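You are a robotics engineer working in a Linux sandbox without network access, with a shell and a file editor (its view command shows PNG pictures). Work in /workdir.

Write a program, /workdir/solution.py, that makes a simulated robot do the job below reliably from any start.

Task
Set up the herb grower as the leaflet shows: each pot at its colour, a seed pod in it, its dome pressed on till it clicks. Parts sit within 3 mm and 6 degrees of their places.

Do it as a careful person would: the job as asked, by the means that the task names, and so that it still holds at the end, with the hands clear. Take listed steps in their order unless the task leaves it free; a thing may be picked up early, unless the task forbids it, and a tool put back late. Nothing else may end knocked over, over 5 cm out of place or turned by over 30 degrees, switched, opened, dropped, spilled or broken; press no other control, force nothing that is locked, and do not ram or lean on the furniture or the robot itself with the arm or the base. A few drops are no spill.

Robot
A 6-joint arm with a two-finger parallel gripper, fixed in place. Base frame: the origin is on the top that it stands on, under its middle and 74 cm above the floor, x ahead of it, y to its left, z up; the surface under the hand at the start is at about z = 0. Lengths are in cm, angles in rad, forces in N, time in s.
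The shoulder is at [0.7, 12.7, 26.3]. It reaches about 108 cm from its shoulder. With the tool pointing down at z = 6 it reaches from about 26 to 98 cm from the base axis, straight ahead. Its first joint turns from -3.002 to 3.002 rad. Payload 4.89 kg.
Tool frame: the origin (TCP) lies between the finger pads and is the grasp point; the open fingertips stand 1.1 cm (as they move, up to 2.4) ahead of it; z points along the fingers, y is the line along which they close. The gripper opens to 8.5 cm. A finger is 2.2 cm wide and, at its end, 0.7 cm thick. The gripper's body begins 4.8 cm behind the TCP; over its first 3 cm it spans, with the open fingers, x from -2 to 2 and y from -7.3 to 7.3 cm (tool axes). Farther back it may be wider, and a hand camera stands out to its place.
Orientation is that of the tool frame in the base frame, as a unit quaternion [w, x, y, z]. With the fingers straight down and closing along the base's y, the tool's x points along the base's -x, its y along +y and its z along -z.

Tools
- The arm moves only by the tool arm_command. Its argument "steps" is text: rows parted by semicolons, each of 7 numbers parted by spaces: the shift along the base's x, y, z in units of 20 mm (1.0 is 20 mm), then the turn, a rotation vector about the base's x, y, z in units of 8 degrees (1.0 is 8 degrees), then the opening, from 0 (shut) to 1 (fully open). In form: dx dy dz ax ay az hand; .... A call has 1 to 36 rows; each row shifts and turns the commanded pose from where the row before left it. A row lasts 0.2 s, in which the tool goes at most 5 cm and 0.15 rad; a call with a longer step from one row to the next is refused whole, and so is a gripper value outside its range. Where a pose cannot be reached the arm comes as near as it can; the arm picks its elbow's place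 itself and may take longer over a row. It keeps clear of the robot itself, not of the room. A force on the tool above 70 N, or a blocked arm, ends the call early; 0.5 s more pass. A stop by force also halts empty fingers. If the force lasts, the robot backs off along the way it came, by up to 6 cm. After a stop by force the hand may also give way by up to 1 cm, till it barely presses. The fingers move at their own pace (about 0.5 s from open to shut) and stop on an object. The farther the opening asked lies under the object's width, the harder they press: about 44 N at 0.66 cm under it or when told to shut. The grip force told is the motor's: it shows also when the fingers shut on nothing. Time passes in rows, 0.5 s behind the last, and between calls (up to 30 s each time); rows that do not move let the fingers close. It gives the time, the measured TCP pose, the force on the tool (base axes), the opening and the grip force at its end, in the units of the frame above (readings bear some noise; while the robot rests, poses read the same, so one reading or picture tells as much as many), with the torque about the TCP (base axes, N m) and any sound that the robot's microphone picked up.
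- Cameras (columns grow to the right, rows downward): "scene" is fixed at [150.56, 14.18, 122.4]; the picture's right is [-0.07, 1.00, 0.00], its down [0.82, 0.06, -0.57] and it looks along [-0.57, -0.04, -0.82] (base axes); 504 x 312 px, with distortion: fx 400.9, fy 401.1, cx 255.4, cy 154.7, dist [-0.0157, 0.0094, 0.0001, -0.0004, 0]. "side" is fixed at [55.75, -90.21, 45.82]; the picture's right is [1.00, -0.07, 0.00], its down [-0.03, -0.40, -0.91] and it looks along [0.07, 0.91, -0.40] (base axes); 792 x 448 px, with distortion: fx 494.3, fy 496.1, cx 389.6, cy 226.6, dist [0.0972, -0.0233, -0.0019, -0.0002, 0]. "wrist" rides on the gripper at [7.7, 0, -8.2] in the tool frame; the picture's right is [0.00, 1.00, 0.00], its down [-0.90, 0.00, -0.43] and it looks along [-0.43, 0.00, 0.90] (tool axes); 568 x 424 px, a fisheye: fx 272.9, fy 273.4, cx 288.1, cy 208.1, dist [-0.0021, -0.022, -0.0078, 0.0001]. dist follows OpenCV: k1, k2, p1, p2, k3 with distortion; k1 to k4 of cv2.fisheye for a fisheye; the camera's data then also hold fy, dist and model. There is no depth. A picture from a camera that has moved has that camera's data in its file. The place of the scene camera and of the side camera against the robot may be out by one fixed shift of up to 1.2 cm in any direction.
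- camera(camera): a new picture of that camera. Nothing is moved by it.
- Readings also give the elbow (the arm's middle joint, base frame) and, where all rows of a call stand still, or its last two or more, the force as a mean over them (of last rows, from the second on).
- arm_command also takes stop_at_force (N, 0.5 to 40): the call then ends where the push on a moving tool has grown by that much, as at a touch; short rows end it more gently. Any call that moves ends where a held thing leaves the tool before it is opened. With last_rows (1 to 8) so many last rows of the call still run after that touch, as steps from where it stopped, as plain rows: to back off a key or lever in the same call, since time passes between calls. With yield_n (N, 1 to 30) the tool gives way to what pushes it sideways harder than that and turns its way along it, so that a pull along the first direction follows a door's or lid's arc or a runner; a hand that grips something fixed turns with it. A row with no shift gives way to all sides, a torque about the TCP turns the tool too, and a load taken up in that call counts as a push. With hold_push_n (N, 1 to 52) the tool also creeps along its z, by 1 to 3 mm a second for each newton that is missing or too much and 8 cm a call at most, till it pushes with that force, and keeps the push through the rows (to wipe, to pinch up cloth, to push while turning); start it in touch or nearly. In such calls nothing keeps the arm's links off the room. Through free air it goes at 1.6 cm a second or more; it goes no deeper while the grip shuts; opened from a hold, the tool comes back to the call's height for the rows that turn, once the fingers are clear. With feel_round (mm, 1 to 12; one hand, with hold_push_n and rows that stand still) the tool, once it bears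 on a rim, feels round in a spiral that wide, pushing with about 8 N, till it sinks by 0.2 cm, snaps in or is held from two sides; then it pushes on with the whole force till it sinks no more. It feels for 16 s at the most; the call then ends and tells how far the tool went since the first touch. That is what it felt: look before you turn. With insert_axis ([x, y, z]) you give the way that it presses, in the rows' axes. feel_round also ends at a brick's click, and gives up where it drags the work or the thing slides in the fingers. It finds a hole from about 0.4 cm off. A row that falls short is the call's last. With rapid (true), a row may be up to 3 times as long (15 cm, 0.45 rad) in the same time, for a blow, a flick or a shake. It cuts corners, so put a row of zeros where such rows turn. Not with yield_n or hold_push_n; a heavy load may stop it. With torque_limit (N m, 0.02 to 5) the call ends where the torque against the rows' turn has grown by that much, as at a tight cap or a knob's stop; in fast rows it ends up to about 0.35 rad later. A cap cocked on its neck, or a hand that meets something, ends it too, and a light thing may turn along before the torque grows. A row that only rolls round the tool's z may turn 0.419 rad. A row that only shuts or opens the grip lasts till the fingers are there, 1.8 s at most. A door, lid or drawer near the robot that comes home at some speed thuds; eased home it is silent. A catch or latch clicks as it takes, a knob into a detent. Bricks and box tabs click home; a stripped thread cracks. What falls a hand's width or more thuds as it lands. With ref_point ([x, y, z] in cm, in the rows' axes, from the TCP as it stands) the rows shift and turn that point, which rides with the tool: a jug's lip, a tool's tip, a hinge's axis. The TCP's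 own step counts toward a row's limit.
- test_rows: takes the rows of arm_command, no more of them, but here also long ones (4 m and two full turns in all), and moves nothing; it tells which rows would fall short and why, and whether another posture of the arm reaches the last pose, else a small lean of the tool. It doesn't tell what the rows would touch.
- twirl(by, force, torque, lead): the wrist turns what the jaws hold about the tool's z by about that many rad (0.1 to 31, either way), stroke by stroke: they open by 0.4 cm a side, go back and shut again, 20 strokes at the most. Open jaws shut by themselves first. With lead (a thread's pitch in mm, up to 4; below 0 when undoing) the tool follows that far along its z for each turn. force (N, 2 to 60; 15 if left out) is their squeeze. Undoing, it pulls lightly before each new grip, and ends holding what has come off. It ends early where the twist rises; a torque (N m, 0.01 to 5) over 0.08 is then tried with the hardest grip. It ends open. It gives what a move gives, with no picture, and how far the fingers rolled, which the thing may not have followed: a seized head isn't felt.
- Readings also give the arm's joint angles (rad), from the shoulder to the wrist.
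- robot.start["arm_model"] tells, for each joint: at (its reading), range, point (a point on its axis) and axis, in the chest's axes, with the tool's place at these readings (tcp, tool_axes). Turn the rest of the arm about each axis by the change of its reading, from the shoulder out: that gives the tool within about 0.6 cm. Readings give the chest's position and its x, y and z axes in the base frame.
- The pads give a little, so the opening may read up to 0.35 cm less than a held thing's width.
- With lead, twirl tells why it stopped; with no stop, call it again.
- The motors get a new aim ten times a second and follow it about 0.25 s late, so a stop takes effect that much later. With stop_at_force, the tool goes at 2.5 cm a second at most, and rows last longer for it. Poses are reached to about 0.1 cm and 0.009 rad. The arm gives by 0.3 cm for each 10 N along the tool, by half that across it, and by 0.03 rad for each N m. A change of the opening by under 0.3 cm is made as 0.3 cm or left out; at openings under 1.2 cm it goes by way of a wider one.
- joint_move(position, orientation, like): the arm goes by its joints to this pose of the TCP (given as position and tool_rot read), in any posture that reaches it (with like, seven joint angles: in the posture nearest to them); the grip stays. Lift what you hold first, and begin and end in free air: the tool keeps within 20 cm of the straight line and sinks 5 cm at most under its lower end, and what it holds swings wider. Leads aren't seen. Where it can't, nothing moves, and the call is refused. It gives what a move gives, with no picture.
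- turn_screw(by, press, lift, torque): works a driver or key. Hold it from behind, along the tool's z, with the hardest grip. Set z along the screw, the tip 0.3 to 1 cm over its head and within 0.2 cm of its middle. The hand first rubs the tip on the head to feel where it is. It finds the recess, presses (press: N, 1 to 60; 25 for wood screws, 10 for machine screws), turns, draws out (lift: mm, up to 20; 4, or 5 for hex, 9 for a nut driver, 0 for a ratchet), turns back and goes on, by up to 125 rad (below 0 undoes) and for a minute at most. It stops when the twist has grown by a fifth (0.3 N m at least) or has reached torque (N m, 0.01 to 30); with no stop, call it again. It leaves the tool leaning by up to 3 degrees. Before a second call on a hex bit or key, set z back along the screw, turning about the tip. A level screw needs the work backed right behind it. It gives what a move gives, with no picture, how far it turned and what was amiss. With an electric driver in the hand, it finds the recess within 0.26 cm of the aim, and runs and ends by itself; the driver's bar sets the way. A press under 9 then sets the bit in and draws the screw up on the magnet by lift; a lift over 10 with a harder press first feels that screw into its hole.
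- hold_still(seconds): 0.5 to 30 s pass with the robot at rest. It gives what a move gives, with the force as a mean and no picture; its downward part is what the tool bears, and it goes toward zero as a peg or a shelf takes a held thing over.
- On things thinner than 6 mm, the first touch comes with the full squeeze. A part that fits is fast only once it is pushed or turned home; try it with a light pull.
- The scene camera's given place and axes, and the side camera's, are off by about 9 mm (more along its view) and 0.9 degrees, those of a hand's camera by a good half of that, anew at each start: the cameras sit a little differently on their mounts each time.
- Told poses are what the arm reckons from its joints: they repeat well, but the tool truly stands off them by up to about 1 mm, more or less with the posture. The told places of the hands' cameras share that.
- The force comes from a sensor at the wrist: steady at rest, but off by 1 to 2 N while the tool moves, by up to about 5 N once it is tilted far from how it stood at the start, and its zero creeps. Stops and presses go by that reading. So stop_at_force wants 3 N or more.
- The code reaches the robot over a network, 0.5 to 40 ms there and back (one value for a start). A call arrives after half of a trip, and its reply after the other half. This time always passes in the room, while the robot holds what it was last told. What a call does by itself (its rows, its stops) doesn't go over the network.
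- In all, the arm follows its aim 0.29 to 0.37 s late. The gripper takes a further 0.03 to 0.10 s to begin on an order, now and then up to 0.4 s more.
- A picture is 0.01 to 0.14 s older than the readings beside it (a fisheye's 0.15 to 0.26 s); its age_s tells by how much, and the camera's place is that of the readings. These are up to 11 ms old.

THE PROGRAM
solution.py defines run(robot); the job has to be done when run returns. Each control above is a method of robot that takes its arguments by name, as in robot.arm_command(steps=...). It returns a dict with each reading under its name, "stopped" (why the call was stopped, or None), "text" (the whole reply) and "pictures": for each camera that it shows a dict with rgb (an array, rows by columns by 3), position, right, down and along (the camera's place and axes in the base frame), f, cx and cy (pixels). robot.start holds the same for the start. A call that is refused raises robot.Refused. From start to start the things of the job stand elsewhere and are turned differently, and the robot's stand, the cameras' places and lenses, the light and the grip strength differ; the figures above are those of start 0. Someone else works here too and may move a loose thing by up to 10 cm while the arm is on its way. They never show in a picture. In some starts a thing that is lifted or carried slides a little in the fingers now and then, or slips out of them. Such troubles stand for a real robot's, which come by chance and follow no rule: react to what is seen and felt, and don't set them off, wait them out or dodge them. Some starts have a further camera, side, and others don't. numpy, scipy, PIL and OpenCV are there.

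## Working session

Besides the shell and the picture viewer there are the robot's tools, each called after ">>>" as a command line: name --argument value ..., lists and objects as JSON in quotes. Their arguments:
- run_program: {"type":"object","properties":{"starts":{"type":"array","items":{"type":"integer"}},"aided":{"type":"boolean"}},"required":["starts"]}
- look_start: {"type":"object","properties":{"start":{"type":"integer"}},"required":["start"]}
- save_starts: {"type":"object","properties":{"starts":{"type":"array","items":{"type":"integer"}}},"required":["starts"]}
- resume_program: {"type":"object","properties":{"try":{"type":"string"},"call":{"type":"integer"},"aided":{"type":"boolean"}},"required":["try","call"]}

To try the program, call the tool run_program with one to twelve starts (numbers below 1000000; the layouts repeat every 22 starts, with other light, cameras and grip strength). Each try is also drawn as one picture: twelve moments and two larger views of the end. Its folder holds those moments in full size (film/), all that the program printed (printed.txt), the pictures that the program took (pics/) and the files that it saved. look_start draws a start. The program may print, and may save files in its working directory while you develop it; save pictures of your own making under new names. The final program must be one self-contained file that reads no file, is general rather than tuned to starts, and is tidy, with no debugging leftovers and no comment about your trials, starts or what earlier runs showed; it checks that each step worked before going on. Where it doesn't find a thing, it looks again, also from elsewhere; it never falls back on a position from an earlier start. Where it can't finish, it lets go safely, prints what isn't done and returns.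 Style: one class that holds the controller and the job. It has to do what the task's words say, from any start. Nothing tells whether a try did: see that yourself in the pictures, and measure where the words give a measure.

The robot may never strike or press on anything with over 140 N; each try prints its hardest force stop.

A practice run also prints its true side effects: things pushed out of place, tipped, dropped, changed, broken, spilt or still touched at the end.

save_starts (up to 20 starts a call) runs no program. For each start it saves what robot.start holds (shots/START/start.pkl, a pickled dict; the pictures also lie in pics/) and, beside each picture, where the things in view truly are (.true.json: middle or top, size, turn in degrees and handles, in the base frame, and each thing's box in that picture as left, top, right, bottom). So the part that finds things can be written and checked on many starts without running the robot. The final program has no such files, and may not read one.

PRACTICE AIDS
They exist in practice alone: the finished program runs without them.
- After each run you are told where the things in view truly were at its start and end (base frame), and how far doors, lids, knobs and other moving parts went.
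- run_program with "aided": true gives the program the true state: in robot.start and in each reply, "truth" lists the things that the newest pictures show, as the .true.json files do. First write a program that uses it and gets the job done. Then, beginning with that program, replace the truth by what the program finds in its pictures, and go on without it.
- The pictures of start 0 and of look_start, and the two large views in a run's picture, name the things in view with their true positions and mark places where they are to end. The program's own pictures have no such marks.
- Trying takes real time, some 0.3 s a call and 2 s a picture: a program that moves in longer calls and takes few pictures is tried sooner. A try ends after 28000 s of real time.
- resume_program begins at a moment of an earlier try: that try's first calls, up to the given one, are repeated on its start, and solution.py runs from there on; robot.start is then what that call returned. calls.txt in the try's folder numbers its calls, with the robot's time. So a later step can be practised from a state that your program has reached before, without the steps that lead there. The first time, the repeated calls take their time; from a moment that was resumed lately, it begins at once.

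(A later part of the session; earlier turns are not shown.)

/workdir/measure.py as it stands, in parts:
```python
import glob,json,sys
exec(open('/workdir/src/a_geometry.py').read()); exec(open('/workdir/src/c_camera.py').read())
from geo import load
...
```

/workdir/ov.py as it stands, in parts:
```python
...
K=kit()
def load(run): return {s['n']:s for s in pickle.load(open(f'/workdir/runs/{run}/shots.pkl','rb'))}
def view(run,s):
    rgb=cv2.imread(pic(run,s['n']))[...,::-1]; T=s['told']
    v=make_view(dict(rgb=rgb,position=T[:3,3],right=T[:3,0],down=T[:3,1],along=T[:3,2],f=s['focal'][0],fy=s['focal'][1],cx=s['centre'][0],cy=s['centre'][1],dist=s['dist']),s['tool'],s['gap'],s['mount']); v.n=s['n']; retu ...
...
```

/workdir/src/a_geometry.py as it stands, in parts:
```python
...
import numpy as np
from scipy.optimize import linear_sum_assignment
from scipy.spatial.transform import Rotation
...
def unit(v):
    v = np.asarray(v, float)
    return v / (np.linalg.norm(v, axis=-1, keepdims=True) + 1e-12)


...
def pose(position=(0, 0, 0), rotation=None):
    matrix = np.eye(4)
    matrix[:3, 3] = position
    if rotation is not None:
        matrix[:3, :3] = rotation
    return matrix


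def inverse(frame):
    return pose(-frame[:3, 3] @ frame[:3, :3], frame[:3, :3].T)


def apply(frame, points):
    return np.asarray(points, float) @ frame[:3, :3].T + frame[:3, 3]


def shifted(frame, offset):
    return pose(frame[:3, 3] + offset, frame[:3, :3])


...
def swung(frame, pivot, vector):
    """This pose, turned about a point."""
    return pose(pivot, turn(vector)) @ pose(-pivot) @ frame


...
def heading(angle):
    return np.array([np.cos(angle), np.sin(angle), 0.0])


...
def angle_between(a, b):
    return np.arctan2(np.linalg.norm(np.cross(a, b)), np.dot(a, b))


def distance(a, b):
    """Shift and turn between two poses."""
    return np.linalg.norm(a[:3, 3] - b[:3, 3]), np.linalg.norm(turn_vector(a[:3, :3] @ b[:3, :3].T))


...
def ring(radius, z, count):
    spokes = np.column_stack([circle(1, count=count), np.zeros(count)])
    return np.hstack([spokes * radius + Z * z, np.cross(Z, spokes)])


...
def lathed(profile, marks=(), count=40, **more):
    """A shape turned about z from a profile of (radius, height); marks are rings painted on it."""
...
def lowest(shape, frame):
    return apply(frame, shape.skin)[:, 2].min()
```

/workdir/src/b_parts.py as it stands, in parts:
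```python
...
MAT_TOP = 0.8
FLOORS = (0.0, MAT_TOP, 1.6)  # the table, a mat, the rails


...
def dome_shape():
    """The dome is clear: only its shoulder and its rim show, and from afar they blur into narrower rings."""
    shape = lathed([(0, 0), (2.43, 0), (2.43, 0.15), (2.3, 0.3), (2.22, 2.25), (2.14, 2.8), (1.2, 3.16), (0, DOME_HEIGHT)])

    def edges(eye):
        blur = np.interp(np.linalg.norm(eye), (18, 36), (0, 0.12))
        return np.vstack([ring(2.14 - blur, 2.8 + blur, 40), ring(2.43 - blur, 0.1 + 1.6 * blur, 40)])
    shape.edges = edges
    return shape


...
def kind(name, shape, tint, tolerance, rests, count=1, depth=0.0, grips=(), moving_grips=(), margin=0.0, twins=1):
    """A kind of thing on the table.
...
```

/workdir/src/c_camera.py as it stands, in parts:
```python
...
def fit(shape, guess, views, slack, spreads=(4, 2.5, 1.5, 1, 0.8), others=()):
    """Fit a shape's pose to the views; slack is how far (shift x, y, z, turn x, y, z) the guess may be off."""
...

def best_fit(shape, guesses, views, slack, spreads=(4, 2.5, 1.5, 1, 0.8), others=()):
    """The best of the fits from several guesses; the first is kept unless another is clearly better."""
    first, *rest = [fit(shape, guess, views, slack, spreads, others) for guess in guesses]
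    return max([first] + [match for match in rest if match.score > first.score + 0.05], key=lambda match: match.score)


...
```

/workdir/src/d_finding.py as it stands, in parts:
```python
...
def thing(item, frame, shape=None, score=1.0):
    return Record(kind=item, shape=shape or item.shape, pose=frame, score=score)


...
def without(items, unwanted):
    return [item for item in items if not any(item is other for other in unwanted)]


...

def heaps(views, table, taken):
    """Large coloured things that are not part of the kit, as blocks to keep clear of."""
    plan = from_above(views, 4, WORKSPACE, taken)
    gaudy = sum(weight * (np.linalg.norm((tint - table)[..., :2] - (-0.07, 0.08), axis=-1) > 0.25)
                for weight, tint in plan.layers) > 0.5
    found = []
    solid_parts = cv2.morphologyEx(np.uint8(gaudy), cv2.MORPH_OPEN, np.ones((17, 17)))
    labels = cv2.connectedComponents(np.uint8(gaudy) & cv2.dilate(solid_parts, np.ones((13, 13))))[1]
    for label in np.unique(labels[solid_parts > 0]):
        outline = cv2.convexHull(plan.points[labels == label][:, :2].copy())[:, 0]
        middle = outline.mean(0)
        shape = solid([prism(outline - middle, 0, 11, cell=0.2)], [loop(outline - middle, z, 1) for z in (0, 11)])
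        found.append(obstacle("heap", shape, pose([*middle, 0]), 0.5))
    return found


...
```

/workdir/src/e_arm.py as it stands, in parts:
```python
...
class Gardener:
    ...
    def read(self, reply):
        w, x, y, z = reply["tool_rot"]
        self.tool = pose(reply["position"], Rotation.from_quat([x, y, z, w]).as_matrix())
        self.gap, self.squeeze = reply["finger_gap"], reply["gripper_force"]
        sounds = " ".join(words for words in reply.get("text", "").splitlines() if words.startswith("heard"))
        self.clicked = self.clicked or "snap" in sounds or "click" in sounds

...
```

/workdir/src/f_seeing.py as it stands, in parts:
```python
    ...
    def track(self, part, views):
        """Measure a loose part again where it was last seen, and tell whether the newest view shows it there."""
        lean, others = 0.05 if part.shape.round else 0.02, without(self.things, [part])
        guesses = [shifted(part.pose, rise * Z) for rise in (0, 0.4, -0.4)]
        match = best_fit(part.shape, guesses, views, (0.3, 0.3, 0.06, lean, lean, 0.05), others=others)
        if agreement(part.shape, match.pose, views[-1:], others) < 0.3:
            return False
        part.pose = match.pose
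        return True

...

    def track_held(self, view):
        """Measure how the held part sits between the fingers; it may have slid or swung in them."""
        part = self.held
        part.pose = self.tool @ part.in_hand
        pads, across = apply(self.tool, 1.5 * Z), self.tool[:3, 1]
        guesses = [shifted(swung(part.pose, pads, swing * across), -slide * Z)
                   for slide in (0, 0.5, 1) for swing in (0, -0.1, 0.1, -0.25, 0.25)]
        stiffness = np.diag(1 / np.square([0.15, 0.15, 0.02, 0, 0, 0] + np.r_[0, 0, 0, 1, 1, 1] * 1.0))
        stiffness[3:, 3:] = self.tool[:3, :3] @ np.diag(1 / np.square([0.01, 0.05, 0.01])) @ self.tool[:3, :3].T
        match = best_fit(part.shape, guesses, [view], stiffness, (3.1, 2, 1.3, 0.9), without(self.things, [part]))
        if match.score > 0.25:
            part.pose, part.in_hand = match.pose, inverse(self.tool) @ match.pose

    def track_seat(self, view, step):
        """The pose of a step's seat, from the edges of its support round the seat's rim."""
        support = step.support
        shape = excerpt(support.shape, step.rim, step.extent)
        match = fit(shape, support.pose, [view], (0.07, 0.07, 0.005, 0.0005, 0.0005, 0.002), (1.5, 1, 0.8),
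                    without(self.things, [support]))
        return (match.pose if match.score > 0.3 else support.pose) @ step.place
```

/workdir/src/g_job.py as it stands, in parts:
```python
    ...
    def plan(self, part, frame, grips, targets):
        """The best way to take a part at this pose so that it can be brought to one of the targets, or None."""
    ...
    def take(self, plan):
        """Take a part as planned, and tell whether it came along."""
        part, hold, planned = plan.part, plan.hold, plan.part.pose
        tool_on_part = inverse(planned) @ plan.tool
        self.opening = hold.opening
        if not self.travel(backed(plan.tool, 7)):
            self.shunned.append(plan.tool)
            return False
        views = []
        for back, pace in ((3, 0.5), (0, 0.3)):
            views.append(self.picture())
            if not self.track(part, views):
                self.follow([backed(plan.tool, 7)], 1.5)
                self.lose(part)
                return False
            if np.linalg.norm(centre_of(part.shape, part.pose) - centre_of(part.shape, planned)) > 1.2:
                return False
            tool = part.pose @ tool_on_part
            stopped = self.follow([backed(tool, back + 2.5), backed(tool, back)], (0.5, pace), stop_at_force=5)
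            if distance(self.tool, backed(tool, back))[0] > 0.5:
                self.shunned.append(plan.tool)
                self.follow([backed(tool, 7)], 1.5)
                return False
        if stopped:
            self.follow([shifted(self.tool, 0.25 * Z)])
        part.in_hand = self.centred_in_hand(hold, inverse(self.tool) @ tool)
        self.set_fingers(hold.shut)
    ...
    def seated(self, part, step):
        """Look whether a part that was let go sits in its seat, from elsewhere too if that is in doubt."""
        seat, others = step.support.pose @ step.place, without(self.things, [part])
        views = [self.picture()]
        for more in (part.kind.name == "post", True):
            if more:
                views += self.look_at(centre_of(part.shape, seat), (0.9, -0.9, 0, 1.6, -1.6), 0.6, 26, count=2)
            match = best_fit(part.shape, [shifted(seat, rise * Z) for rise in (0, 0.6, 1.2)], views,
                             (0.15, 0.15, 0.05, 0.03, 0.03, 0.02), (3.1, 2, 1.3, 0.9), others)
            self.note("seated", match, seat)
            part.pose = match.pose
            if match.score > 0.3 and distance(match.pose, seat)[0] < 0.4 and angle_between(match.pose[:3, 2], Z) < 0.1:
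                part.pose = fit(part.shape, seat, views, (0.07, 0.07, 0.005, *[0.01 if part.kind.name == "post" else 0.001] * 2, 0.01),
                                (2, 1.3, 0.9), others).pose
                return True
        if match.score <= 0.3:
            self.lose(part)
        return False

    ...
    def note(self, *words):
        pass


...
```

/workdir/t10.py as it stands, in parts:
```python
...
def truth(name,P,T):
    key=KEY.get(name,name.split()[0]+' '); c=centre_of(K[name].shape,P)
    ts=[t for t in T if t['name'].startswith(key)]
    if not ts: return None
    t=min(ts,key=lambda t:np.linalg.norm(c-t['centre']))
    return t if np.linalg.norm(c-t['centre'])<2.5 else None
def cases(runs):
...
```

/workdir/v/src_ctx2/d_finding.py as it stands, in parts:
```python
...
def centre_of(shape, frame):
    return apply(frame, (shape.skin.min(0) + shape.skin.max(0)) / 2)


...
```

```bash
cd /workdir && python3 - <<'EOF'
def sub(f,a,b):
    s=open(f).read(); assert s.count(a)==1,(f,a,s.count(a)); open(f,'w').write(s.replace(a,b))
sub('src/b_parts.py','''only its shoulder and its rim show, and from afar they blur into narrower rings."""''','''of all its edges only the shoulder and the rim show."""''')
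sub('src/b_parts.py','''
    def edges(eye):
        blur = np.interp(np.linalg.norm(eye), (18, 36), (0, 0.12))
        return np.vstack([ring(2.14 - blur, 2.8 + blur, 40), ring(2.43 - blur, 0.1 + 1.6 * blur, 40)])
    shape.edges = edges
''','''    edges = np.vstack([ring(2.14, 2.8, 40), ring(2.43, 0.1, 40)])
    shape.edges = lambda eye: edges
''')
sub('src/b_parts.py','FLOORS = (0.0, MAT_TOP, 1.6)  # the table, a mat, the rails\n','')
sub('src/c_camera.py','''def best_fit(shape, guesses, views, slack, spreads=(4, 2.5, 1.5, 1, 0.8), others=()):
    """The best of the fits from several guesses; the first is kept unless another is clearly better."""
    first, *rest = [fit(shape, guess, views, slack, spreads, others) for guess in guesses]
    return max([first] + [match for match in rest if match.score > first.score + 0.05], key=lambda match: match.score)
''','''def best_fit(shape, guesses, views, slack, spreads=(4, 2.5, 1.5, 1, 0.8), others=()):
    """The best of the fits from several guesses, each given with the lead in score that it needs to be believed."""
    matches = [(fit(shape, guess, views, slack, spreads, others), doubt) for guess, doubt in guesses]
    return max(matches, key=lambda entry: entry[0].score - entry[1])[0]
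''')
sub('src/d_finding.py','''def heaps(''','''def rest_guesses(part, eye):
    """How a part may truly lie where it was seen: as seen, flat on the table or a mat, or aslant on a mat's edge."""
    shape, axis = part.shape, part.pose[:3, 2]
    if not shape.round:
        return [(part.pose, 0)]
    middle, tilt = centre_of(shape, part.pose), angle_between(axis, Z)
    miss = min((tilt - angle_between(rest.pose[:3, 2], Z) for rest in part.kind.rests), key=abs)
    flat, sight = swung(part.pose, middle, miss * unit(np.cross(axis, Z))), unit(middle - eye)
    aslant = [swung(flat, middle, 0.22 * heading(k * np.pi / 3)) for k in range(6)]
    found = [(part.pose, 0.06)]
    for frame, floor, doubt in [(flat, 0, 0), (flat, MAT_TOP, 0)] + [(frame, 0, 0.04) for frame in aslant]:
        rise = floor - lowest(shape, frame)
        if abs(rise) < 0.9:
            found.append((shifted(frame, sight * rise / sight[2]), doubt))
    return found


def heaps(''')
sub('src/f_seeing.py','''        guesses = [shifted(part.pose, rise * Z) for rise in (0, 0.4, -0.4)]
        match = best_fit(part.shape, guesses, views,''','''        guesses = rest_guesses(part, views[-1].eye[:3, 3])
        match = best_fit(part.shape, guesses, views,''')
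EOF
cat > t17.py <<'EOF'
from t10 import *
import collections
res=collections.defaultdict(list)
for run in sys.argv[1:]:
    S=load(run); ns=sorted(S)
    for n in ns:
        s=S[n]
        if s['held'] and not S[n-1]['held'] and not S[n-2]['held']:
            name=s['held'][0]; a,b=S[n-2],S[n-1]
            tip=apply(b['tool'],4*Z); cand=[P for m,P in a['things'] if m==name]
            sh=K[name].rests[0].shape
            P=min(cand,key=lambda P:np.linalg.norm(centre_of(sh,P)-tip)); t=truth(name,P,b['truth'])
            if not t: continue
            V=[view(run,a),view(run,b)]; sc=[]; t0=time.time()
            for k in (1,2):
                lean=.05 if sh.round else .02
                m=best_fit(sh,rest_guesses(thing(K[name],P,sh),V[k-1].eye[:3,3]),V[:k],(.3,.3,.06,lean,lean,.05)); P=m.pose; sc.append(float(round(m.score,2)))
            e=centre_of(K[name].shape,P)-t['centre']; et=e@b['tool'][:3,:3]; dt=np.degrees(angle_between(P[:3,2],Z))-t['tilt']
            res[name.split()[-1]].append((*et,dt,m.score,time.time()-t0))
            if np.abs(e).max()>.25 or abs(dt)>2.5 or t['tilt']>2: print(run,n,name,np.round(e,2),t['centre'][2],t['tilt'],round(dt,1),sc)
for k,v in res.items():
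    v=np.array(v); print(k,len(v),'mean',np.round(v.mean(0),2),'sd',np.round(v.std(0),2),'minscore %.2f'%v[:,4].min())
EOF
python3 t17.py 014_start{2,7,19,0} 011_start{2,3,8,14}
```

```text
014_start19 51 pod [ 0.26 -0.13  0.02] 3.5 0 0.3 [0.69, 0.66]
014_start19 66 pod [ 0.27 -0.08 -0.01] 1.4 85 0.1 [0.66, 0.61]
014_start19 69 pod [0.1  0.05 0.06] 1.4 85 -0.6 [0.62, 0.61]
014_start19 74 dome [ 0.22 -0.05 -0.23] 2.3 15 -2.0 [0.56, 0.67]
014_start0 31 purple pot [-0.03  0.24  0.  ] 2.1 75 0.0 [0.61, 0.6]
011_start2 86 post [ 0.19 -0.18 -0.1 ] 2.4 90 0.3 [0.56, 0.6]
011_start3 86 post [ 0.33 -0.22 -0.21] 2.4 90 0.8 [0.66, 0.72]
011_start14 86 post [ 0.24 -0.26 -0.33] 2.4 90 0.5 [0.72, 0.73]
deck 8 mean [-0.    0.03 -0.02  0.11  0.86  0.1 ] sd [0.06 0.03 0.03 0.03 0.02 0.01] minscore 0.83
gauge 8 mean [ 0.02  0.02 -0.    0.74  0.56  0.6 ] sd [0.05 0.06 0.01 0.24 0.03 0.03] minscore 0.52
pot 28 mean [-0.07  0.02 -0.    0.43  0.66  0.57] sd [0.08 0.07 0.02 0.17 0.04 0.02] minscore 0.56
pod 29 mean [-0.08  0.05 -0.02  0.27  0.65  0.41] sd [0.08 0.07 0.01 0.2  0.05 0.03] minscore 0.54
dome 20 mean [-0.08  0.02  0.11  0.22  0.74  0.27] sd [0.08 0.07 0.03 0.55 0.04 0.01] minscore 0.66
post 3 mean [-0.21  0.02  0.34  0.55  0.68  0.06] sd [0.04 0.01 0.1  0.17 0.06 0.  ] minscore 0.60
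lamp 3 mean [ 0.01  0.01 -0.01  0.43  0.84  0.08] sd [0.04 0.06 0.04 0.28 0.01 0.  ] minscore 0.83
```

```bash
cd /workdir && cat > t19.py <<'EOF'
from t10 import *
import collections
res=collections.defaultdict(list)
for run,n,s,first,k in cases(sys.argv[1:]):
    if k>2: continue
    name=s['held'][0]; tool=s['tool']; P=tool@first; t=truth(name,P,s['truth']); sh=K[name].shape
    if not t: continue
    v=view(run,s); pads,across=apply(tool,1.5*Z),tool[:3,1]
    st=np.zeros((6,6)); R=tool[:3,:3]
    st[:3,:3]=np.diag(1/np.square([.1,.1,.04])); st[3:,3:]=R@np.diag(1/np.square([.01,.03,.01]))@R.T
    M={(sl,sw):fit(sh,shifted(swung(P,pads,sw*across),-sl*Z),[v],st,(3.1,2,1.3,.9)) for sl in (0,.4,.8,1.2) for sw in (0,-.1,.1,-.25,.25)}
    m0=M[0,0]; key=max(M,key=lambda q:M[q].score)
    e=(centre_of(sh,m0.pose)-t['centre'])@R; dt=np.degrees(angle_between(m0.pose[:3,2],Z))-t['tilt']
    res[name.split()[-1]].append((*e,dt,m0.score,M[key].score-m0.score))
    if M[key].score-m0.score>.07 or abs(dt)>3: print(run[4:],n,name,np.round(e,2),'tilt',t['tilt'],round(dt,1),'s0 %.2f'%m0.score,key,'%.2f'%M[key].score,np.round((centre_of(sh,M[key].pose)-t['centre'])@R,2),round(np.degrees(angle_between(M[key].pose[:3,2],Z))))
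for k,v in res.items():
    v=np.array(v); print(k,len(v),'mean',np.round(v.mean(0),2),'sd',np.round(v.std(0),2),'minscore %.2f'%v[:,4].min())
EOF
python3 t19.py 014_start{2,7,19,0} 011_start{2,3,8,14}
```

```text
start2 37 yellow pot [-0.1  -0.02 -0.02] tilt 0 0.2 s0 0.42 (0.4, 0) 0.52 [-0.27 -0.01  0.37] 1
start7 29 green pot [-0.02 -0.    0.  ] tilt 0 1.1 s0 0.32 (0.4, 0) 0.40 [-0.15 -0.01  0.4 ] 1
start7 83 dome [-0.17 -0.05  0.07] tilt 4 -3.2 s0 0.36 (0.8, 0.1) 0.60 [-0.4  -0.04  0.85] 5
start7 84 dome [-0.14 -0.02  0.1 ] tilt 3 3.4 s0 0.38 (0.8, 0.1) 0.61 [-0.38 -0.    0.89] 0
start19 36 purple pot [-0.2   0.06 -0.04] tilt 1 -0.7 s0 0.43 (0.4, 0) 0.52 [-0.33  0.05  0.35] 1
start19 37 purple pot [-0.14  0.02 -0.05] tilt 1 -0.8 s0 0.45 (0.4, 0) 0.54 [-0.3   0.04  0.34] 1
start19 41 yellow pot [-0.08  0.07 -0.12] tilt 4 -3.7 s0 0.39 (0.4, -0.1) 0.45 [-0.39  0.05  0.26] 4
start19 47 red pot [-0.32  0.07  0.02] tilt 1 -0.5 s0 0.43 (0.4, 0) 0.52 [-0.43  0.06  0.42] 1
start19 66 pod [-0.12 -0.06 -0.04] tilt 83 2.3 s0 0.28 (0.8, -0.1) 0.55 [-0.65 -0.06  0.56] 90
start19 74 dome [-0.06  0.09 -0.09] tilt 12 -11.7 s0 0.32 (0.4, -0.1) 0.37 [-0.15  0.1   0.29] 5
start19 75 dome [-0.09  0.06 -0.07] tilt 16 -11.2 s0 0.24 (0, 0.25) 0.35 [-0.13  0.04 -0.06] 19
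start19 112 dome [-0.15  0.    0.14] tilt 38 0.4 s0 0.33 (0, -0.1) 0.44 [-0.23 -0.01  0.21] 33
start19 113 dome [-0.12 -0.05  0.18] tilt 38 0.4 s0 0.32 (0, -0.1) 0.55 [-0.14 -0.03  0.26] 32
start0 26 green pot [0.01 0.09 0.  ] tilt 0 0.3 s0 0.35 (0.4, 0) 0.43 [-0.17  0.11  0.39] 1
start0 27 green pot [-0.01  0.01  0.08] tilt 0 0.4 s0 0.38 (0.4, 0) 0.45 [-0.17  0.04  0.47] 1
start0 31 purple pot [-0.04  0.03 -0.23] tilt 1 0.5 s0 0.38 (0.4, 0) 0.52 [-0.08  0.04  0.25] 2
start0 32 purple pot [-0.02  0.12 -0.23] tilt 3 2.5 s0 0.33 (0.4, 0) 0.43 [-0.    0.12  0.22] 2
start0 44 red pot [-0.03 -0.02 -0.01] tilt 1 -0.6 s0 0.40 (0.4, 0) 0.48 [-0.2   0.02  0.38] 2
start0 63 pod [ 0.    0.04 -0.04] tilt 1 -0.7 s0 0.38 (0, 0.1) 0.63 [0.18 0.08 0.1 ] 6
start0 64 pod [-0.03  0.06 -0.01] tilt 7 -1.0 s0 0.28 (0, 0.1) 0.44 [0.16 0.11 0.13] 0
start0 84 dome [-0.19  0.03  0.25] tilt 4 -3.7 s0 0.29 (0, 0.1) 0.35 [-0.16  0.05  0.28] 6
start0 85 dome [-0.2   0.04  0.17] tilt 3 4.7 s0 0.29 (0, 0.1) 0.41 [-0.23  0.03  0.19] 2
start2 31 purple pot [-0.08 -0.02 -0.06] tilt 1 -0.2 s0 0.44 (0.4, 0) 0.52 [-0.25 -0.01  0.33] 2
start2 41 red pot [-0.08  0.03  0.04] tilt 1 -0.8 s0 0.42 (0.4, 0) 0.50 [-0.22  0.03  0.44] 2
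start2 76 dome [-0.39 -0.08  0.46] tilt 3 -2.7 s0 0.34 (0.4, 0) 0.43 [-0.39 -0.08  0.87] 0
start2 86 post [-0.47 -0.02  0.09] tilt 179 -178.4 s0 0.60 (0, 0) 0.60 [-0.47 -0.02  0.09] 1
start2 87 post [-0.53  0.    0.02] tilt 179 -178.9 s0 0.73 (0, 0) 0.73 [-0.53  0.    0.02] 0
start3 86 post [-0.51  0.04  0.06] tilt 179 -178.4 s0 0.72 (0, 0) 0.72 [-0.51  0.04  0.06] 1
start3 87 post [-0.52  0.05  0.03] tilt 179 -178.4 s0 0.75 (0, 0) 0.75 [-0.52  0.05  0.03] 1
start14 31 purple pot [ 0.02 -0.02 -0.03] tilt 1 -0.7 s0 0.38 (0.4, 0) 0.45 [-0.17 -0.01  0.36] 1
start14 32 purple pot [-0.01  0.01 -0.07] tilt 1 -0.0 s0 0.42 (0.4, 0) 0.50 [-0.19  0.02  0.32] 1
start14 71 dome [-0.03 -0.04  0.32] tilt 7 -6.8 s0 0.32 (0.4, -0.1) 0.46 [-0.1  -0.03  0.68] 5
start14 72 dome [ 0.01 -0.04  0.29] tilt 9 -7.0 s0 0.35 (0.4, -0.1) 0.51 [-0.06 -0.01  0.66] 4
start14 86 post [-0.68  0.01  0.09] tilt 179 -178.0 s0 0.63 (0, 0) 0.63 [-0.68  0.01  0.09] 1
start14 87 post [-0.66  0.05  0.15] tilt 178 -177.5 s0 0.67 (0, 0) 0.67 [-0.66  0.05  0.15] 0
deck 16 mean [-0.06  0.02 -0.04 -0.01  0.9   0.  ] sd [0.06 0.06 0.03 0.32 0.02 0.  ] minscore 0.85
gauge 16 mean [-0.08  0.02  0.03 -0.69  0.57  0.  ] sd [0.07 0.05 0.19 0.76 0.05 0.01] minscore 0.47
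pot 56 mean [-0.07  0.   -0.01 -0.15  0.43  0.04] sd [0.08 0.05 0.08 0.87 0.06 0.03] minscore 0.32
pod 57 mean [-0.03  0.01 -0.08 -0.47  0.49  0.02] sd [0.08 0.05 0.11 0.67 0.06 0.05] minscore 0.28
dome 40 mean [-0.12 -0.01  0.15 -1.32  0.44  0.04] sd [0.12 0.04 0.14 3.09 0.1  0.07] minscore 0.24
post 6 mean [-5.6000e-01  2.0000e-02  7.0000e-02 -1.7829e+02  6.8000e-01  0.0000e+00] sd [0.08 0.03 0.04 0.43 0.05 0.  ] minscore 0.60
lamp 6 mean [-0.02  0.01 -0.05 -0.22  0.77  0.  ] sd [0.03 0.02 0.02 0.64 0.04 0.  ] minscore 0.72
```

```bash
cd /workdir && cat > t20.py <<'EOF'
from t10 import *
D=[]
for run,n,s,first,k in cases(['014_start2','014_start7','014_start0','011_start3','011_start14']):
    name=s['held'][0]
    if k==2 and name.endswith('pot'):
        S=load(run)
        for m in (n,n-2):
            q=S[m]; P=q['tool']@first if m==n else min([P for a,P in S[n-1]['things'] if a==name],key=lambda P:P[0,3])
            t=truth(name,P,q['truth'])
            if t and t['tilt']<2: D.append((view(run,q),pose(np.array(t['centre'])-2.6*Z)))
print(len(D),t['size'])
def mk(p): return lathed([(0,0),(p[0],0),(p[1],p[2]),(p[3],p[2]),(p[3],p[4]),(p[5],p[4]),(p[5],p[7]),(0,p[7])],marks=[(p[6],p[7])])
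def sc(p):
    sh=mk(p); return np.mean([fit(sh,P,[v],(.15,.15,.01,.015,.015,.01),(2,1.3,.9)).score for v,P in D])
p=np.array([1.517,1.965,3.58,2.45,3.86,2.03,1.78,5.2]); b=sc(p); print(b)
for step in (.06,.03):
    for j in range(8):
        for d in (-step,step):
            while True:
                q=p.copy(); q[j]+=d; c=sc(q)
                if c>b+.001: p,b=q,c
                else: break
    print(np.round(p,3),b)
EOF
time python3 t20.py
```

```text
38 [4.7, 4.7, 5.2]
0.5357508407220253
[1.517 2.325 3.64  2.45  3.92  2.03  1.78  5.14 ] 0.5870537369860798
[1.487 2.325 3.64  2.45  3.92  2.03  1.75  5.14 ] 0.5971791778169058
real	0m11.260s
user	0m11.211s
sys	0m0.212s
```

```bash
cd /workdir && python3 - <<'EOF'
def sub(f,a,b):
    s=open(f).read(); assert s.count(a)==1,(f,a,s.count(a)); open(f,'w').write(s.replace(a,b))
s=open('src/f_seeing.py').read()
a=s.index('    def track_held'); b=s.index('    def track_seat')
s=s[:a]+'''    def track_held(self, view):
        """Measure how the held part sits between the fingers; it may have slid or swung in them."""
        part = self.held
        part.pose = self.tool @ part.in_hand
        pads, across = apply(self.tool, 1.5 * Z), self.tool[:3, 1]
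        guesses = [(shifted(swung(part.pose, pads, swing * across), -slide * Z), 0.17 * bool(slide or swing))
                   for slide in (0, 0.4, 0.8, 1.3) for swing in (0, -0.1, 0.1, -0.25, 0.25)]
        to_tool = self.tool[:3, :3]
        stiffness = block_diag(np.diag(1 / np.square([0.08, 0.08, 0.04])),
                               to_tool @ np.diag(1 / np.square([0.01, 0.03, 0.01])) @ to_tool.T)
        match = best_fit(part.shape, guesses, [view], stiffness, (2.5, 1.8, 1.3, 0.9), without(self.things, [part]))
        self.note("held", match, part.pose)
        if match.score > 0.33:
            part.pose, part.in_hand = match.pose, inverse(self.tool) @ match.pose

'''+s[b:]
open('src/f_seeing.py','w').write(s)
sub('src/a_geometry.py','from scipy.optimize','from scipy.linalg import block_diag\nfrom scipy.optimize')
sub('src/g_job.py','[shifted(seat, rise * Z) for rise in (0, 0.6, 1.2)]','[(shifted(seat, rise * Z), 0.12 * bool(rise)) for rise in (0, 0.6, 1.2)]')
sub('src/g_job.py','''        part, hold, planned = plan.part, plan.hold, plan.part.pose
        tool_on_part = inverse(planned) @ plan.tool
''','''        part, hold, tool = plan.part, plan.hold, plan.tool
''')
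sub('src/g_job.py','''            if np.linalg.norm(centre_of(part.shape, part.pose) - centre_of(part.shape, planned)) > 1.2:
                return False
            tool = part.pose @ tool_on_part
''','''            ways = self.ways(part, part.pose, hold.pose, (hold.width, hold.opening), hold.rolls)
            ways = [way.tool for way in ways if np.all(np.array(distance(way.tool, tool)) < (1.5, 0.35))]
            if not ways:
                return False
            tool = min(ways, key=lambda way: distance(way, tool)[1])
''')
EOF
./build.sh
```

```text
1547 solution.py
```

>>> run_program --starts '[102,107,119,104,113,131]' --aided true

```text
start 102: the program ran to its end; ended at 850 s after 552 calls; force stops 0; side effects: none; picture: runs/015_start102/film.png
truly, at the start (base frame, cm): herb grower base middle [47.9, -1.9, 3.5], turned 40.0 degrees; bamboo deck middle [77.9, 9.3, 2.0], turned 130.0 degrees; water gauge middle [84.4, 32.2, 5.4], turned -140.0 degrees; green net pot middle [36.0, -27.2, 3.4], turned -133.0 degrees; peat seed pod middle [29.0, -30.6, 3.5], turned -155.0 degrees; purple net pot middle [49.5, -35.7, 3.4], turned -13.0 degrees; peat seed pod middle [45.4, -42.1, 3.5], turned 7.0 degrees; yellow net pot middle [32.0, -15.2, 3.4], turned -174.0 degrees; peat seed pod middle [22.1, -23.1, 3.5], turned 74.0 degrees; red net pot middle [42.3, -31.8, 3.4], turned -139.0 degrees; peat seed pod middle [34.5, -34.8, 3.5], turned 146.0 degrees; lamp post middle [96.2, 18.0, 2.4], turned 40.0 degrees; grow lamp middle [86.8, 16.7, 3.4], turned -50.0 degrees; seedling dome middle [24.2, -37.0, 2.5], turned -139.0 degrees; seedling dome middle [38.5, -48.9, 2.5], turned -107.0 degrees; seedling dome middle [16.3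, -27.4, 2.5], turned 169.0 degrees
truly, at the end (base frame, cm): herb grower base middle [47.9, -1.9, 3.5], turned 40.0 degrees; bamboo deck middle [48.8, -3.1, 6.6], turned 40.0 degrees; water gauge middle [58.6, 4.2, 6.6], turned -160.0 degrees; green net pot middle [40.3, -9.4, 6.0], turned -108.0 degrees; peat seed pod middle [53.8, 2.4, 6.5], turned 79.0 degrees; purple net pot middle [44.8, -5.5, 6.0], turned 42.0 degrees; peat seed pod middle [40.3, -9.4, 6.5], turned 13.0 degrees; yellow net pot middle [49.4, -1.5, 6.0], turned -167.0 degrees; peat seed pod middle [49.4, -1.4, 6.5], turned 114.0 degrees; red net pot middle [53.9, 2.3, 6.0], turned -95.0 degrees; peat seed pod middle [44.9, -5.4, 6.5], turned -153.0 degrees; lamp post middle [70.3, -9.0, 0.8], turned 135.0 degrees; grow lamp middle [86.8, 16.6, 3.4], turned -50.0 degrees; seedling dome middle [49.4, -1.5, 9.0], turned -142.0 degrees; seedling dome middle [40.3, -9.4, 9.0], turned -82.0 degrees; seedling dome middle [53.9, 2.3, 9.0], turned -125.0 degrees
", line 1452, in work
    post = self.install("post", self.base, (*SOCKET, 7 - SOCKET_DEPTH))
  File "solution.py", line 1542, in _inst
    return _install(self, name, support, place)
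  File "solution.py", line 1514, in outer
    r = inner(self, *a, **k)
  File "solution.py", line 1438, in install
    raise RuntimeError(f"the {name} could not be fitted")
RuntimeError: the post could not be fitted

start 107: the program ran to its end; ended at 929 s after 589 calls; force stops 0; side effects: none; picture: runs/015_start107/film.png
truly, at the start (base frame, cm): herb grower base middle [57.7, 7.9, 3.5], turned 50.0 degrees; bamboo deck middle [89.6, 19.7, 2.0], turned 138.0 degrees; water gauge middle [92.8, 43.4, 5.4], turned -132.0 degrees; green net pot middle [47.4, -15.0, 3.4], turned -136.0 degrees; peat seed pod middle [41.2, -20.9, 3.5], turned -136.0 degrees; purple net pot middle [66.5, -21.1, 2.6], turned -48.0 degrees; peat seed pod middle [53.7, -34.9, 3.5], turned 162.0 degrees; yellow net pot middle [44.7, -8.3, 3.4], turned -61.0 degrees; peat seed pod middle [32.9, -5.9, 1.4], turned 38.0 degrees; red net pot middle [54.6, -20.5, 3.4], turned 79.0 degrees; peat seed pod middle [43.5, -25.9, 3.5], turned 10.0 degrees; lamp post middle [106.5, 31.0, 2.4], turned 48.0 degrees; grow lamp middle [97.3, 28.3, 3.4], turned -42.0 degrees; seedling dome middle [35.1, -26.8, 2.5], turned -136.0 degrees; seedling dome middle [47.4, -44.0, 2.3], turned 135.0 degrees; seedling dome middle [29.6, -21.0, 2.5], turned -136.0 degrees
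truly, at the end (base frame, cm): herb grower base middle [57.7, 7.9, 3.5], turned 50.0 degrees; bamboo deck middle [58.7, 6.9, 6.6], turned 50.0 degrees; water gauge middle [67.2, 15.7, 6.6], turned -157.0 degrees; green net pot middle [51.5, -0.6, 6.0], turned -130.0 degrees; peat seed pod middle [51.5, -0.6, 6.5], turned -117.0 degrees; purple net pot middle [55.2, 3.9, 6.0], turned -28.0 degrees; peat seed pod middle [59.1, 8.4, 6.5], turned -145.0 degrees; yellow net pot middle [59.1, 8.5, 6.0], turned -56.0 degrees; peat seed pod middle [63.0, 13.0, 6.5], turned 67.0 degrees; red net pot middle [63.1, 13.0, 6.0], turned 114.0 degrees; peat seed pod middle [55.3, 4.0, 6.5], turned 71.0 degrees; lamp post middle [106.5, 31.0, 2.4], turned 48.0 degrees; grow lamp middle [97.3, 28.3, 3.4], turned -42.0 degrees; seedling dome middle [59.1, 8.5, 9.0], turned -41.0 degrees; seedling dome middle [51.5, -0.6, 9.0], turned 154.0 degrees; seedling dome middle [67.2, 4.7, 1.7], turned 50.0 degrees
in work
    self.install("dome", pot, (0, 0, 3.9))
    ~~~~~~~~~~~~^^^^^^^^^^^^^^^^^^^^^^^^^^
  File "solution.py", line 1542, in _inst
    return _install(self, name, support, place)
  File "solution.py", line 1514, in outer
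    r = inner(self, *a, **k)
  File "solution.py", line 1438, in install
    raise RuntimeError(f"the {name} could not be fitted")
RuntimeError: the dome could not be fitted

start 119: the program ran to its end; ended at 883 s after 539 calls; force stops 0; side effects: herb post is still touched; picture: runs/015_start119/film.png
truly, at the start (base frame, cm): herb grower base middle [51.7, 12.3, 3.5], turned -122.0 degrees; bamboo deck middle [88.0, 17.5, 2.0], turned 138.0 degrees; water gauge middle [91.3, 41.1, 5.4], turned -132.0 degrees; green net pot middle [48.1, -15.5, 3.4], turned -135.0 degrees; peat seed pod middle [41.5, -23.3, 3.5], turned 153.0 degrees; purple net pot middle [61.7, -27.2, 3.4], turned 171.0 degrees; peat seed pod middle [53.4, -32.9, 3.5], turned -135.0 degrees; yellow net pot middle [38.9, -13.4, 3.4], turned 170.0 degrees; peat seed pod middle [25.6, -1.0, 2.7], turned -175.0 degrees; red net pot middle [53.7, -21.2, 3.4], turned -135.0 degrees; peat seed pod middle [47.7, -27.2, 3.5], turned -135.0 degrees; lamp post middle [105.0, 28.7, 2.4], turned 48.0 degrees; grow lamp middle [95.8, 26.0, 3.4], turned -42.0 degrees; seedling dome middle [36.1, -27.6, 2.5], turned -135.0 degrees; seedling dome middle [32.4, -37.3, 1.7], turned 55.0 degrees; seedling dome middle [31.9, -18.6, 2.5], turned -15.0 degrees
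truly, at the end (base frame, cm): herb grower base middle [51.7, 12.3, 3.5], turned -122.0 degrees; bamboo deck middle [50.3, 13.2, 6.6], turned -122.0 degrees; water gauge middle [43.1, 3.2, 6.6], turned 137.0 degrees; green net pot middle [56.6, 21.7, 6.0], turned -75.0 degrees; peat seed pod middle [56.7, 21.5, 6.5], turned -122.0 degrees; purple net pot middle [53.5, 16.6, 6.0], turned -176.0 degrees; peat seed pod middle [53.5, 16.5, 6.5], turned -77.0 degrees; yellow net pot middle [50.2, 11.4, 6.0], turned -148.0 degrees; peat seed pod middle [47.1, 6.2, 6.5], turned -178.0 degrees; red net pot middle [47.1, 6.3, 6.0], turned -135.0 degrees; peat seed pod middle [50.2, 11.2, 6.5], turned -75.0 degrees; lamp post middle [46.5, 15.5, 33.4], turned 59.0 degrees; grow lamp middle [95.8, 26.0, 3.4], turned -42.0 degrees; seedling dome middle [50.2, 11.4, 9.0], turned -107.0 degrees; seedling dome middle [56.6, 21.7, 9.0], turned 161.0 degrees; seedling dome middle [47.1, 6.3, 9.0], turned 13.0 degrees
", line 1452, in work
    post = self.install("post", self.base, (*SOCKET, 7 - SOCKET_DEPTH))
  File "solution.py", line 1542, in _inst
    return _install(self, name, support, place)
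  File "solution.py", line 1514, in outer
    r = inner(self, *a, **k)
  File "solution.py", line 1438, in install
    raise RuntimeError(f"the {name} could not be fitted")
RuntimeError: the post could not be fitted

start 104: the program ran to its end; ended at 909 s after 557 calls; force stops 0; side effects: herb post is still touched; picture: runs/015_start104/film.png
truly, at the start (base frame, cm): herb grower base middle [48.9, 3.2, 3.5], turned -30.0 degrees; bamboo deck middle [74.6, 11.2, 2.0], turned 129.0 degrees; water gauge middle [81.4, 34.1, 5.4], turned -141.0 degrees; green net pot middle [40.5, -21.7, 3.4], turned -133.0 degrees; peat seed pod middle [34.2, -30.0, 3.5], turned -95.0 degrees; purple net pot middle [53.2, -29.6, 3.4], turned -144.0 degrees; peat seed pod middle [48.9, -46.8, 2.7], turned 159.0 degrees; yellow net pot middle [35.5, -12.1, 3.4], turned 8.0 degrees; peat seed pod middle [25.9, -19.9, 3.5], turned 27.0 degrees; red net pot middle [47.1, -25.8, 3.4], turned 135.0 degrees; peat seed pod middle [41.0, -36.9, 3.5], turned 145.0 degrees; lamp post middle [93.1, 19.7, 2.4], turned 39.0 degrees; grow lamp middle [83.6, 18.5, 3.4], turned -51.0 degrees; seedling dome middle [28.7, -34.0, 2.5], turned -133.0 degrees; seedling dome middle [39.2, -49.4, 2.5], turned -178.0 degrees; seedling dome middle [22.9, -28.5, 2.5], turned -133.0 degrees
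truly, at the end (base frame, cm): herb grower base middle [48.9, 3.2, 3.5], turned -30.0 degrees; bamboo deck middle [48.2, 1.9, 6.6], turned -30.0 degrees; water gauge middle [58.5, -4.9, 6.6], turned -155.0 degrees; green net pot middle [39.6, 7.9, 6.0], turned -88.0 degrees; peat seed pod middle [39.6, 8.0, 6.5], turned -27.0 degrees; purple net pot middle [44.8, 4.8, 6.0], turned -105.0 degrees; peat seed pod middle [44.7, 4.8, 6.5], turned -150.0 degrees; yellow net pot middle [50.0, 1.9, 6.0], turned 48.0 degrees; peat seed pod middle [55.1, -1.0, 6.5], turned 59.0 degrees; red net pot middle [55.2, -1.1, 6.0], turned 165.0 degrees; peat seed pod middle [49.9, 1.8, 6.5], turned -149.0 degrees; lamp post middle [52.7, 10.0, 31.7], turned 51.0 degrees; grow lamp middle [83.6, 18.5, 3.4], turned -51.0 degrees; seedling dome middle [50.0, 1.9, 9.0], turned -148.0 degrees; seedling dome middle [44.8, 4.8, 9.0], turned -118.0 degrees; seedling dome middle [55.2, -1.1, 9.0], turned -88.0 degrees
", line 1452, in work
    post = self.install("post", self.base, (*SOCKET, 7 - SOCKET_DEPTH))
  File "solution.py", line 1542, in _inst
    return _install(self, name, support, place)
  File "solution.py", line 1514, in outer
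    r = inner(self, *a, **k)
  File "solution.py", line 1438, in install
    raise RuntimeError(f"the {name} could not be fitted")
RuntimeError: the post could not be fitted

start 113: the program ran to its end; ended at 870 s after 555 calls; force stops 0; side effects: herb post is still touched; picture: runs/015_start113/film.png
truly, at the start (base frame, cm): herb grower base middle [49.7, 2.2, 3.5], turned 148.0 degrees; bamboo deck middle [80.4, 12.8, 2.0], turned 141.0 degrees; water gauge middle [82.3, 36.6, 5.4], turned -129.0 degrees; green net pot middle [41.0, -22.6, 3.4], turned -135.0 degrees; peat seed pod middle [33.9, -25.7, 3.5], turned 77.0 degrees; purple net pot middle [52.9, -37.9, 3.4], turned -140.0 degrees; peat seed pod middle [46.3, -39.9, 3.5], turned -135.0 degrees; yellow net pot middle [35.4, -17.0, 3.4], turned -135.0 degrees; peat seed pod middle [24.4, -21.7, 3.5], turned -22.0 degrees; red net pot middle [47.1, -31.4, 3.4], turned -174.0 degrees; peat seed pod middle [40.7, -34.3, 3.5], turned -135.0 degrees; lamp post middle [96.7, 24.9, 2.4], turned 51.0 degrees; grow lamp middle [87.6, 21.8, 3.4], turned -39.0 degrees; seedling dome middle [29.0, -34.6, 2.5], turned -135.0 degrees; seedling dome middle [43.1, -45.8, 2.5], turned -78.0 degrees; seedling dome middle [23.3, -29.0, 2.5], turned -135.0 degrees
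truly, at the end (base frame, cm): herb grower base middle [49.7, 2.2, 3.5], turned 148.0 degrees; bamboo deck middle [50.4, 3.4, 6.6], turned 148.0 degrees; water gauge middle [40.5, 10.6, 6.6], turned -142.0 degrees; green net pot middle [59.0, -2.8, 6.0], turned -92.0 degrees; peat seed pod middle [53.7, 0.3, 6.5], turned 116.0 degrees; purple net pot middle [53.9, 0.3, 6.0], turned -140.0 degrees; peat seed pod middle [58.9, -2.9, 6.5], turned -92.0 degrees; yellow net pot middle [48.6, 3.5, 6.0], turned -122.0 degrees; peat seed pod middle [48.6, 3.5, 6.5], turned 26.0 degrees; red net pot middle [43.6, 6.6, 6.0], turned -130.0 degrees; peat seed pod middle [43.6, 6.6, 6.5], turned -29.0 degrees; lamp post middle [44.9, 5.4, 29.4], turned 47.0 degrees; grow lamp middle [87.6, 21.8, 3.4], turned -39.0 degrees; seedling dome middle [53.9, 0.3, 9.0], turned -121.0 degrees; seedling dome middle [48.6, 3.5, 9.0], turned 10.0 degrees; seedling dome middle [43.6, 6.6, 9.0], turned -137.0 degrees
", line 1452, in work
    post = self.install("post", self.base, (*SOCKET, 7 - SOCKET_DEPTH))
  File "solution.py", line 1542, in _inst
    return _install(self, name, support, place)
  File "solution.py", line 1514, in outer
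    r = inner(self, *a, **k)
  File "solution.py", line 1438, in install
    raise RuntimeError(f"the {name} could not be fitted")
RuntimeError: the post could not be fitted

start 131: the program ran to its end; ended at 902 s after 587 calls; force stops 0; side effects: herb dome is still touched; picture: runs/015_start131/film.png
truly, at the start (base frame, cm): herb grower base middle [50.1, 0.9, 3.5], turned 41.0 degrees; bamboo deck middle [80.9, 12.7, 2.0], turned 134.0 degrees; water gauge middle [85.7, 36.1, 5.4], turned -136.0 degrees; green net pot middle [45.6, -25.4, 3.4], turned 167.0 degrees; peat seed pod middle [32.3, -27.9, 3.5], turned 83.0 degrees; purple net pot middle [66.1, -22.8, 2.6], turned -22.0 degrees; peat seed pod middle [55.5, -41.6, 2.7], turned -88.0 degrees; yellow net pot middle [35.4, -17.0, 3.4], turned -135.0 degrees; peat seed pod middle [29.9, -20.7, 3.5], turned -50.0 degrees; red net pot middle [49.2, -34.6, 3.4], turned -148.0 degrees; peat seed pod middle [39.5, -33.7, 3.5], turned 110.0 degrees; lamp post middle [98.5, 22.8, 2.4], turned 44.0 degrees; grow lamp middle [89.2, 20.7, 3.4], turned -46.0 degrees; seedling dome middle [30.3, -34.9, 2.5], turned 123.0 degrees; seedling dome middle [41.5, -52.5, 2.2], turned -172.0 degrees; seedling dome middle [21.8, -30.3, 2.5], turned 117.0 degrees
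truly, at the end (base frame, cm): herb grower base middle [50.1, 0.9, 3.5], turned 41.0 degrees; bamboo deck middle [51.1, -0.1, 6.6], turned 41.0 degrees; water gauge middle [60.8, 7.2, 6.6], turned -170.0 degrees; green net pot middle [42.6, -6.4, 6.0], turned -177.0 degrees; peat seed pod middle [47.0, -2.4, 6.5], turned 138.0 degrees; purple net pot middle [47.1, -2.4, 6.0], turned 5.0 degrees; peat seed pod middle [51.6, 1.4, 6.5], turned -50.0 degrees; yellow net pot middle [51.7, 1.4, 6.0], turned -124.0 degrees; peat seed pod middle [56.3, 5.4, 6.5], turned 11.0 degrees; red net pot middle [56.3, 5.4, 6.0], turned -77.0 degrees; peat seed pod middle [42.5, -6.5, 6.5], turned 138.0 degrees; lamp post middle [98.5, 22.8, 2.4], turned 44.0 degrees; grow lamp middle [89.2, 20.7, 3.4], turned -46.0 degrees; seedling dome middle [47.1, -2.4, 9.0], turned 163.0 degrees; seedling dome middle [42.6, -6.4, 9.0], turned -147.0 degrees; seedling dome middle [55.6, 22.2, 49.1], turned -178.0 degrees
in work
    self.install("dome", pot, (0, 0, 3.9))
    ~~~~~~~~~~~~^^^^^^^^^^^^^^^^^^^^^^^^^^
  File "solution.py", line 1542, in _inst
    return _install(self, name, support, place)
  File "solution.py", line 1514, in outer
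    r = inner(self, *a, **k)
  File "solution.py", line 1438, in install
    raise RuntimeError(f"the {name} could not be fitted")
RuntimeError: the dome could not be fitted
```

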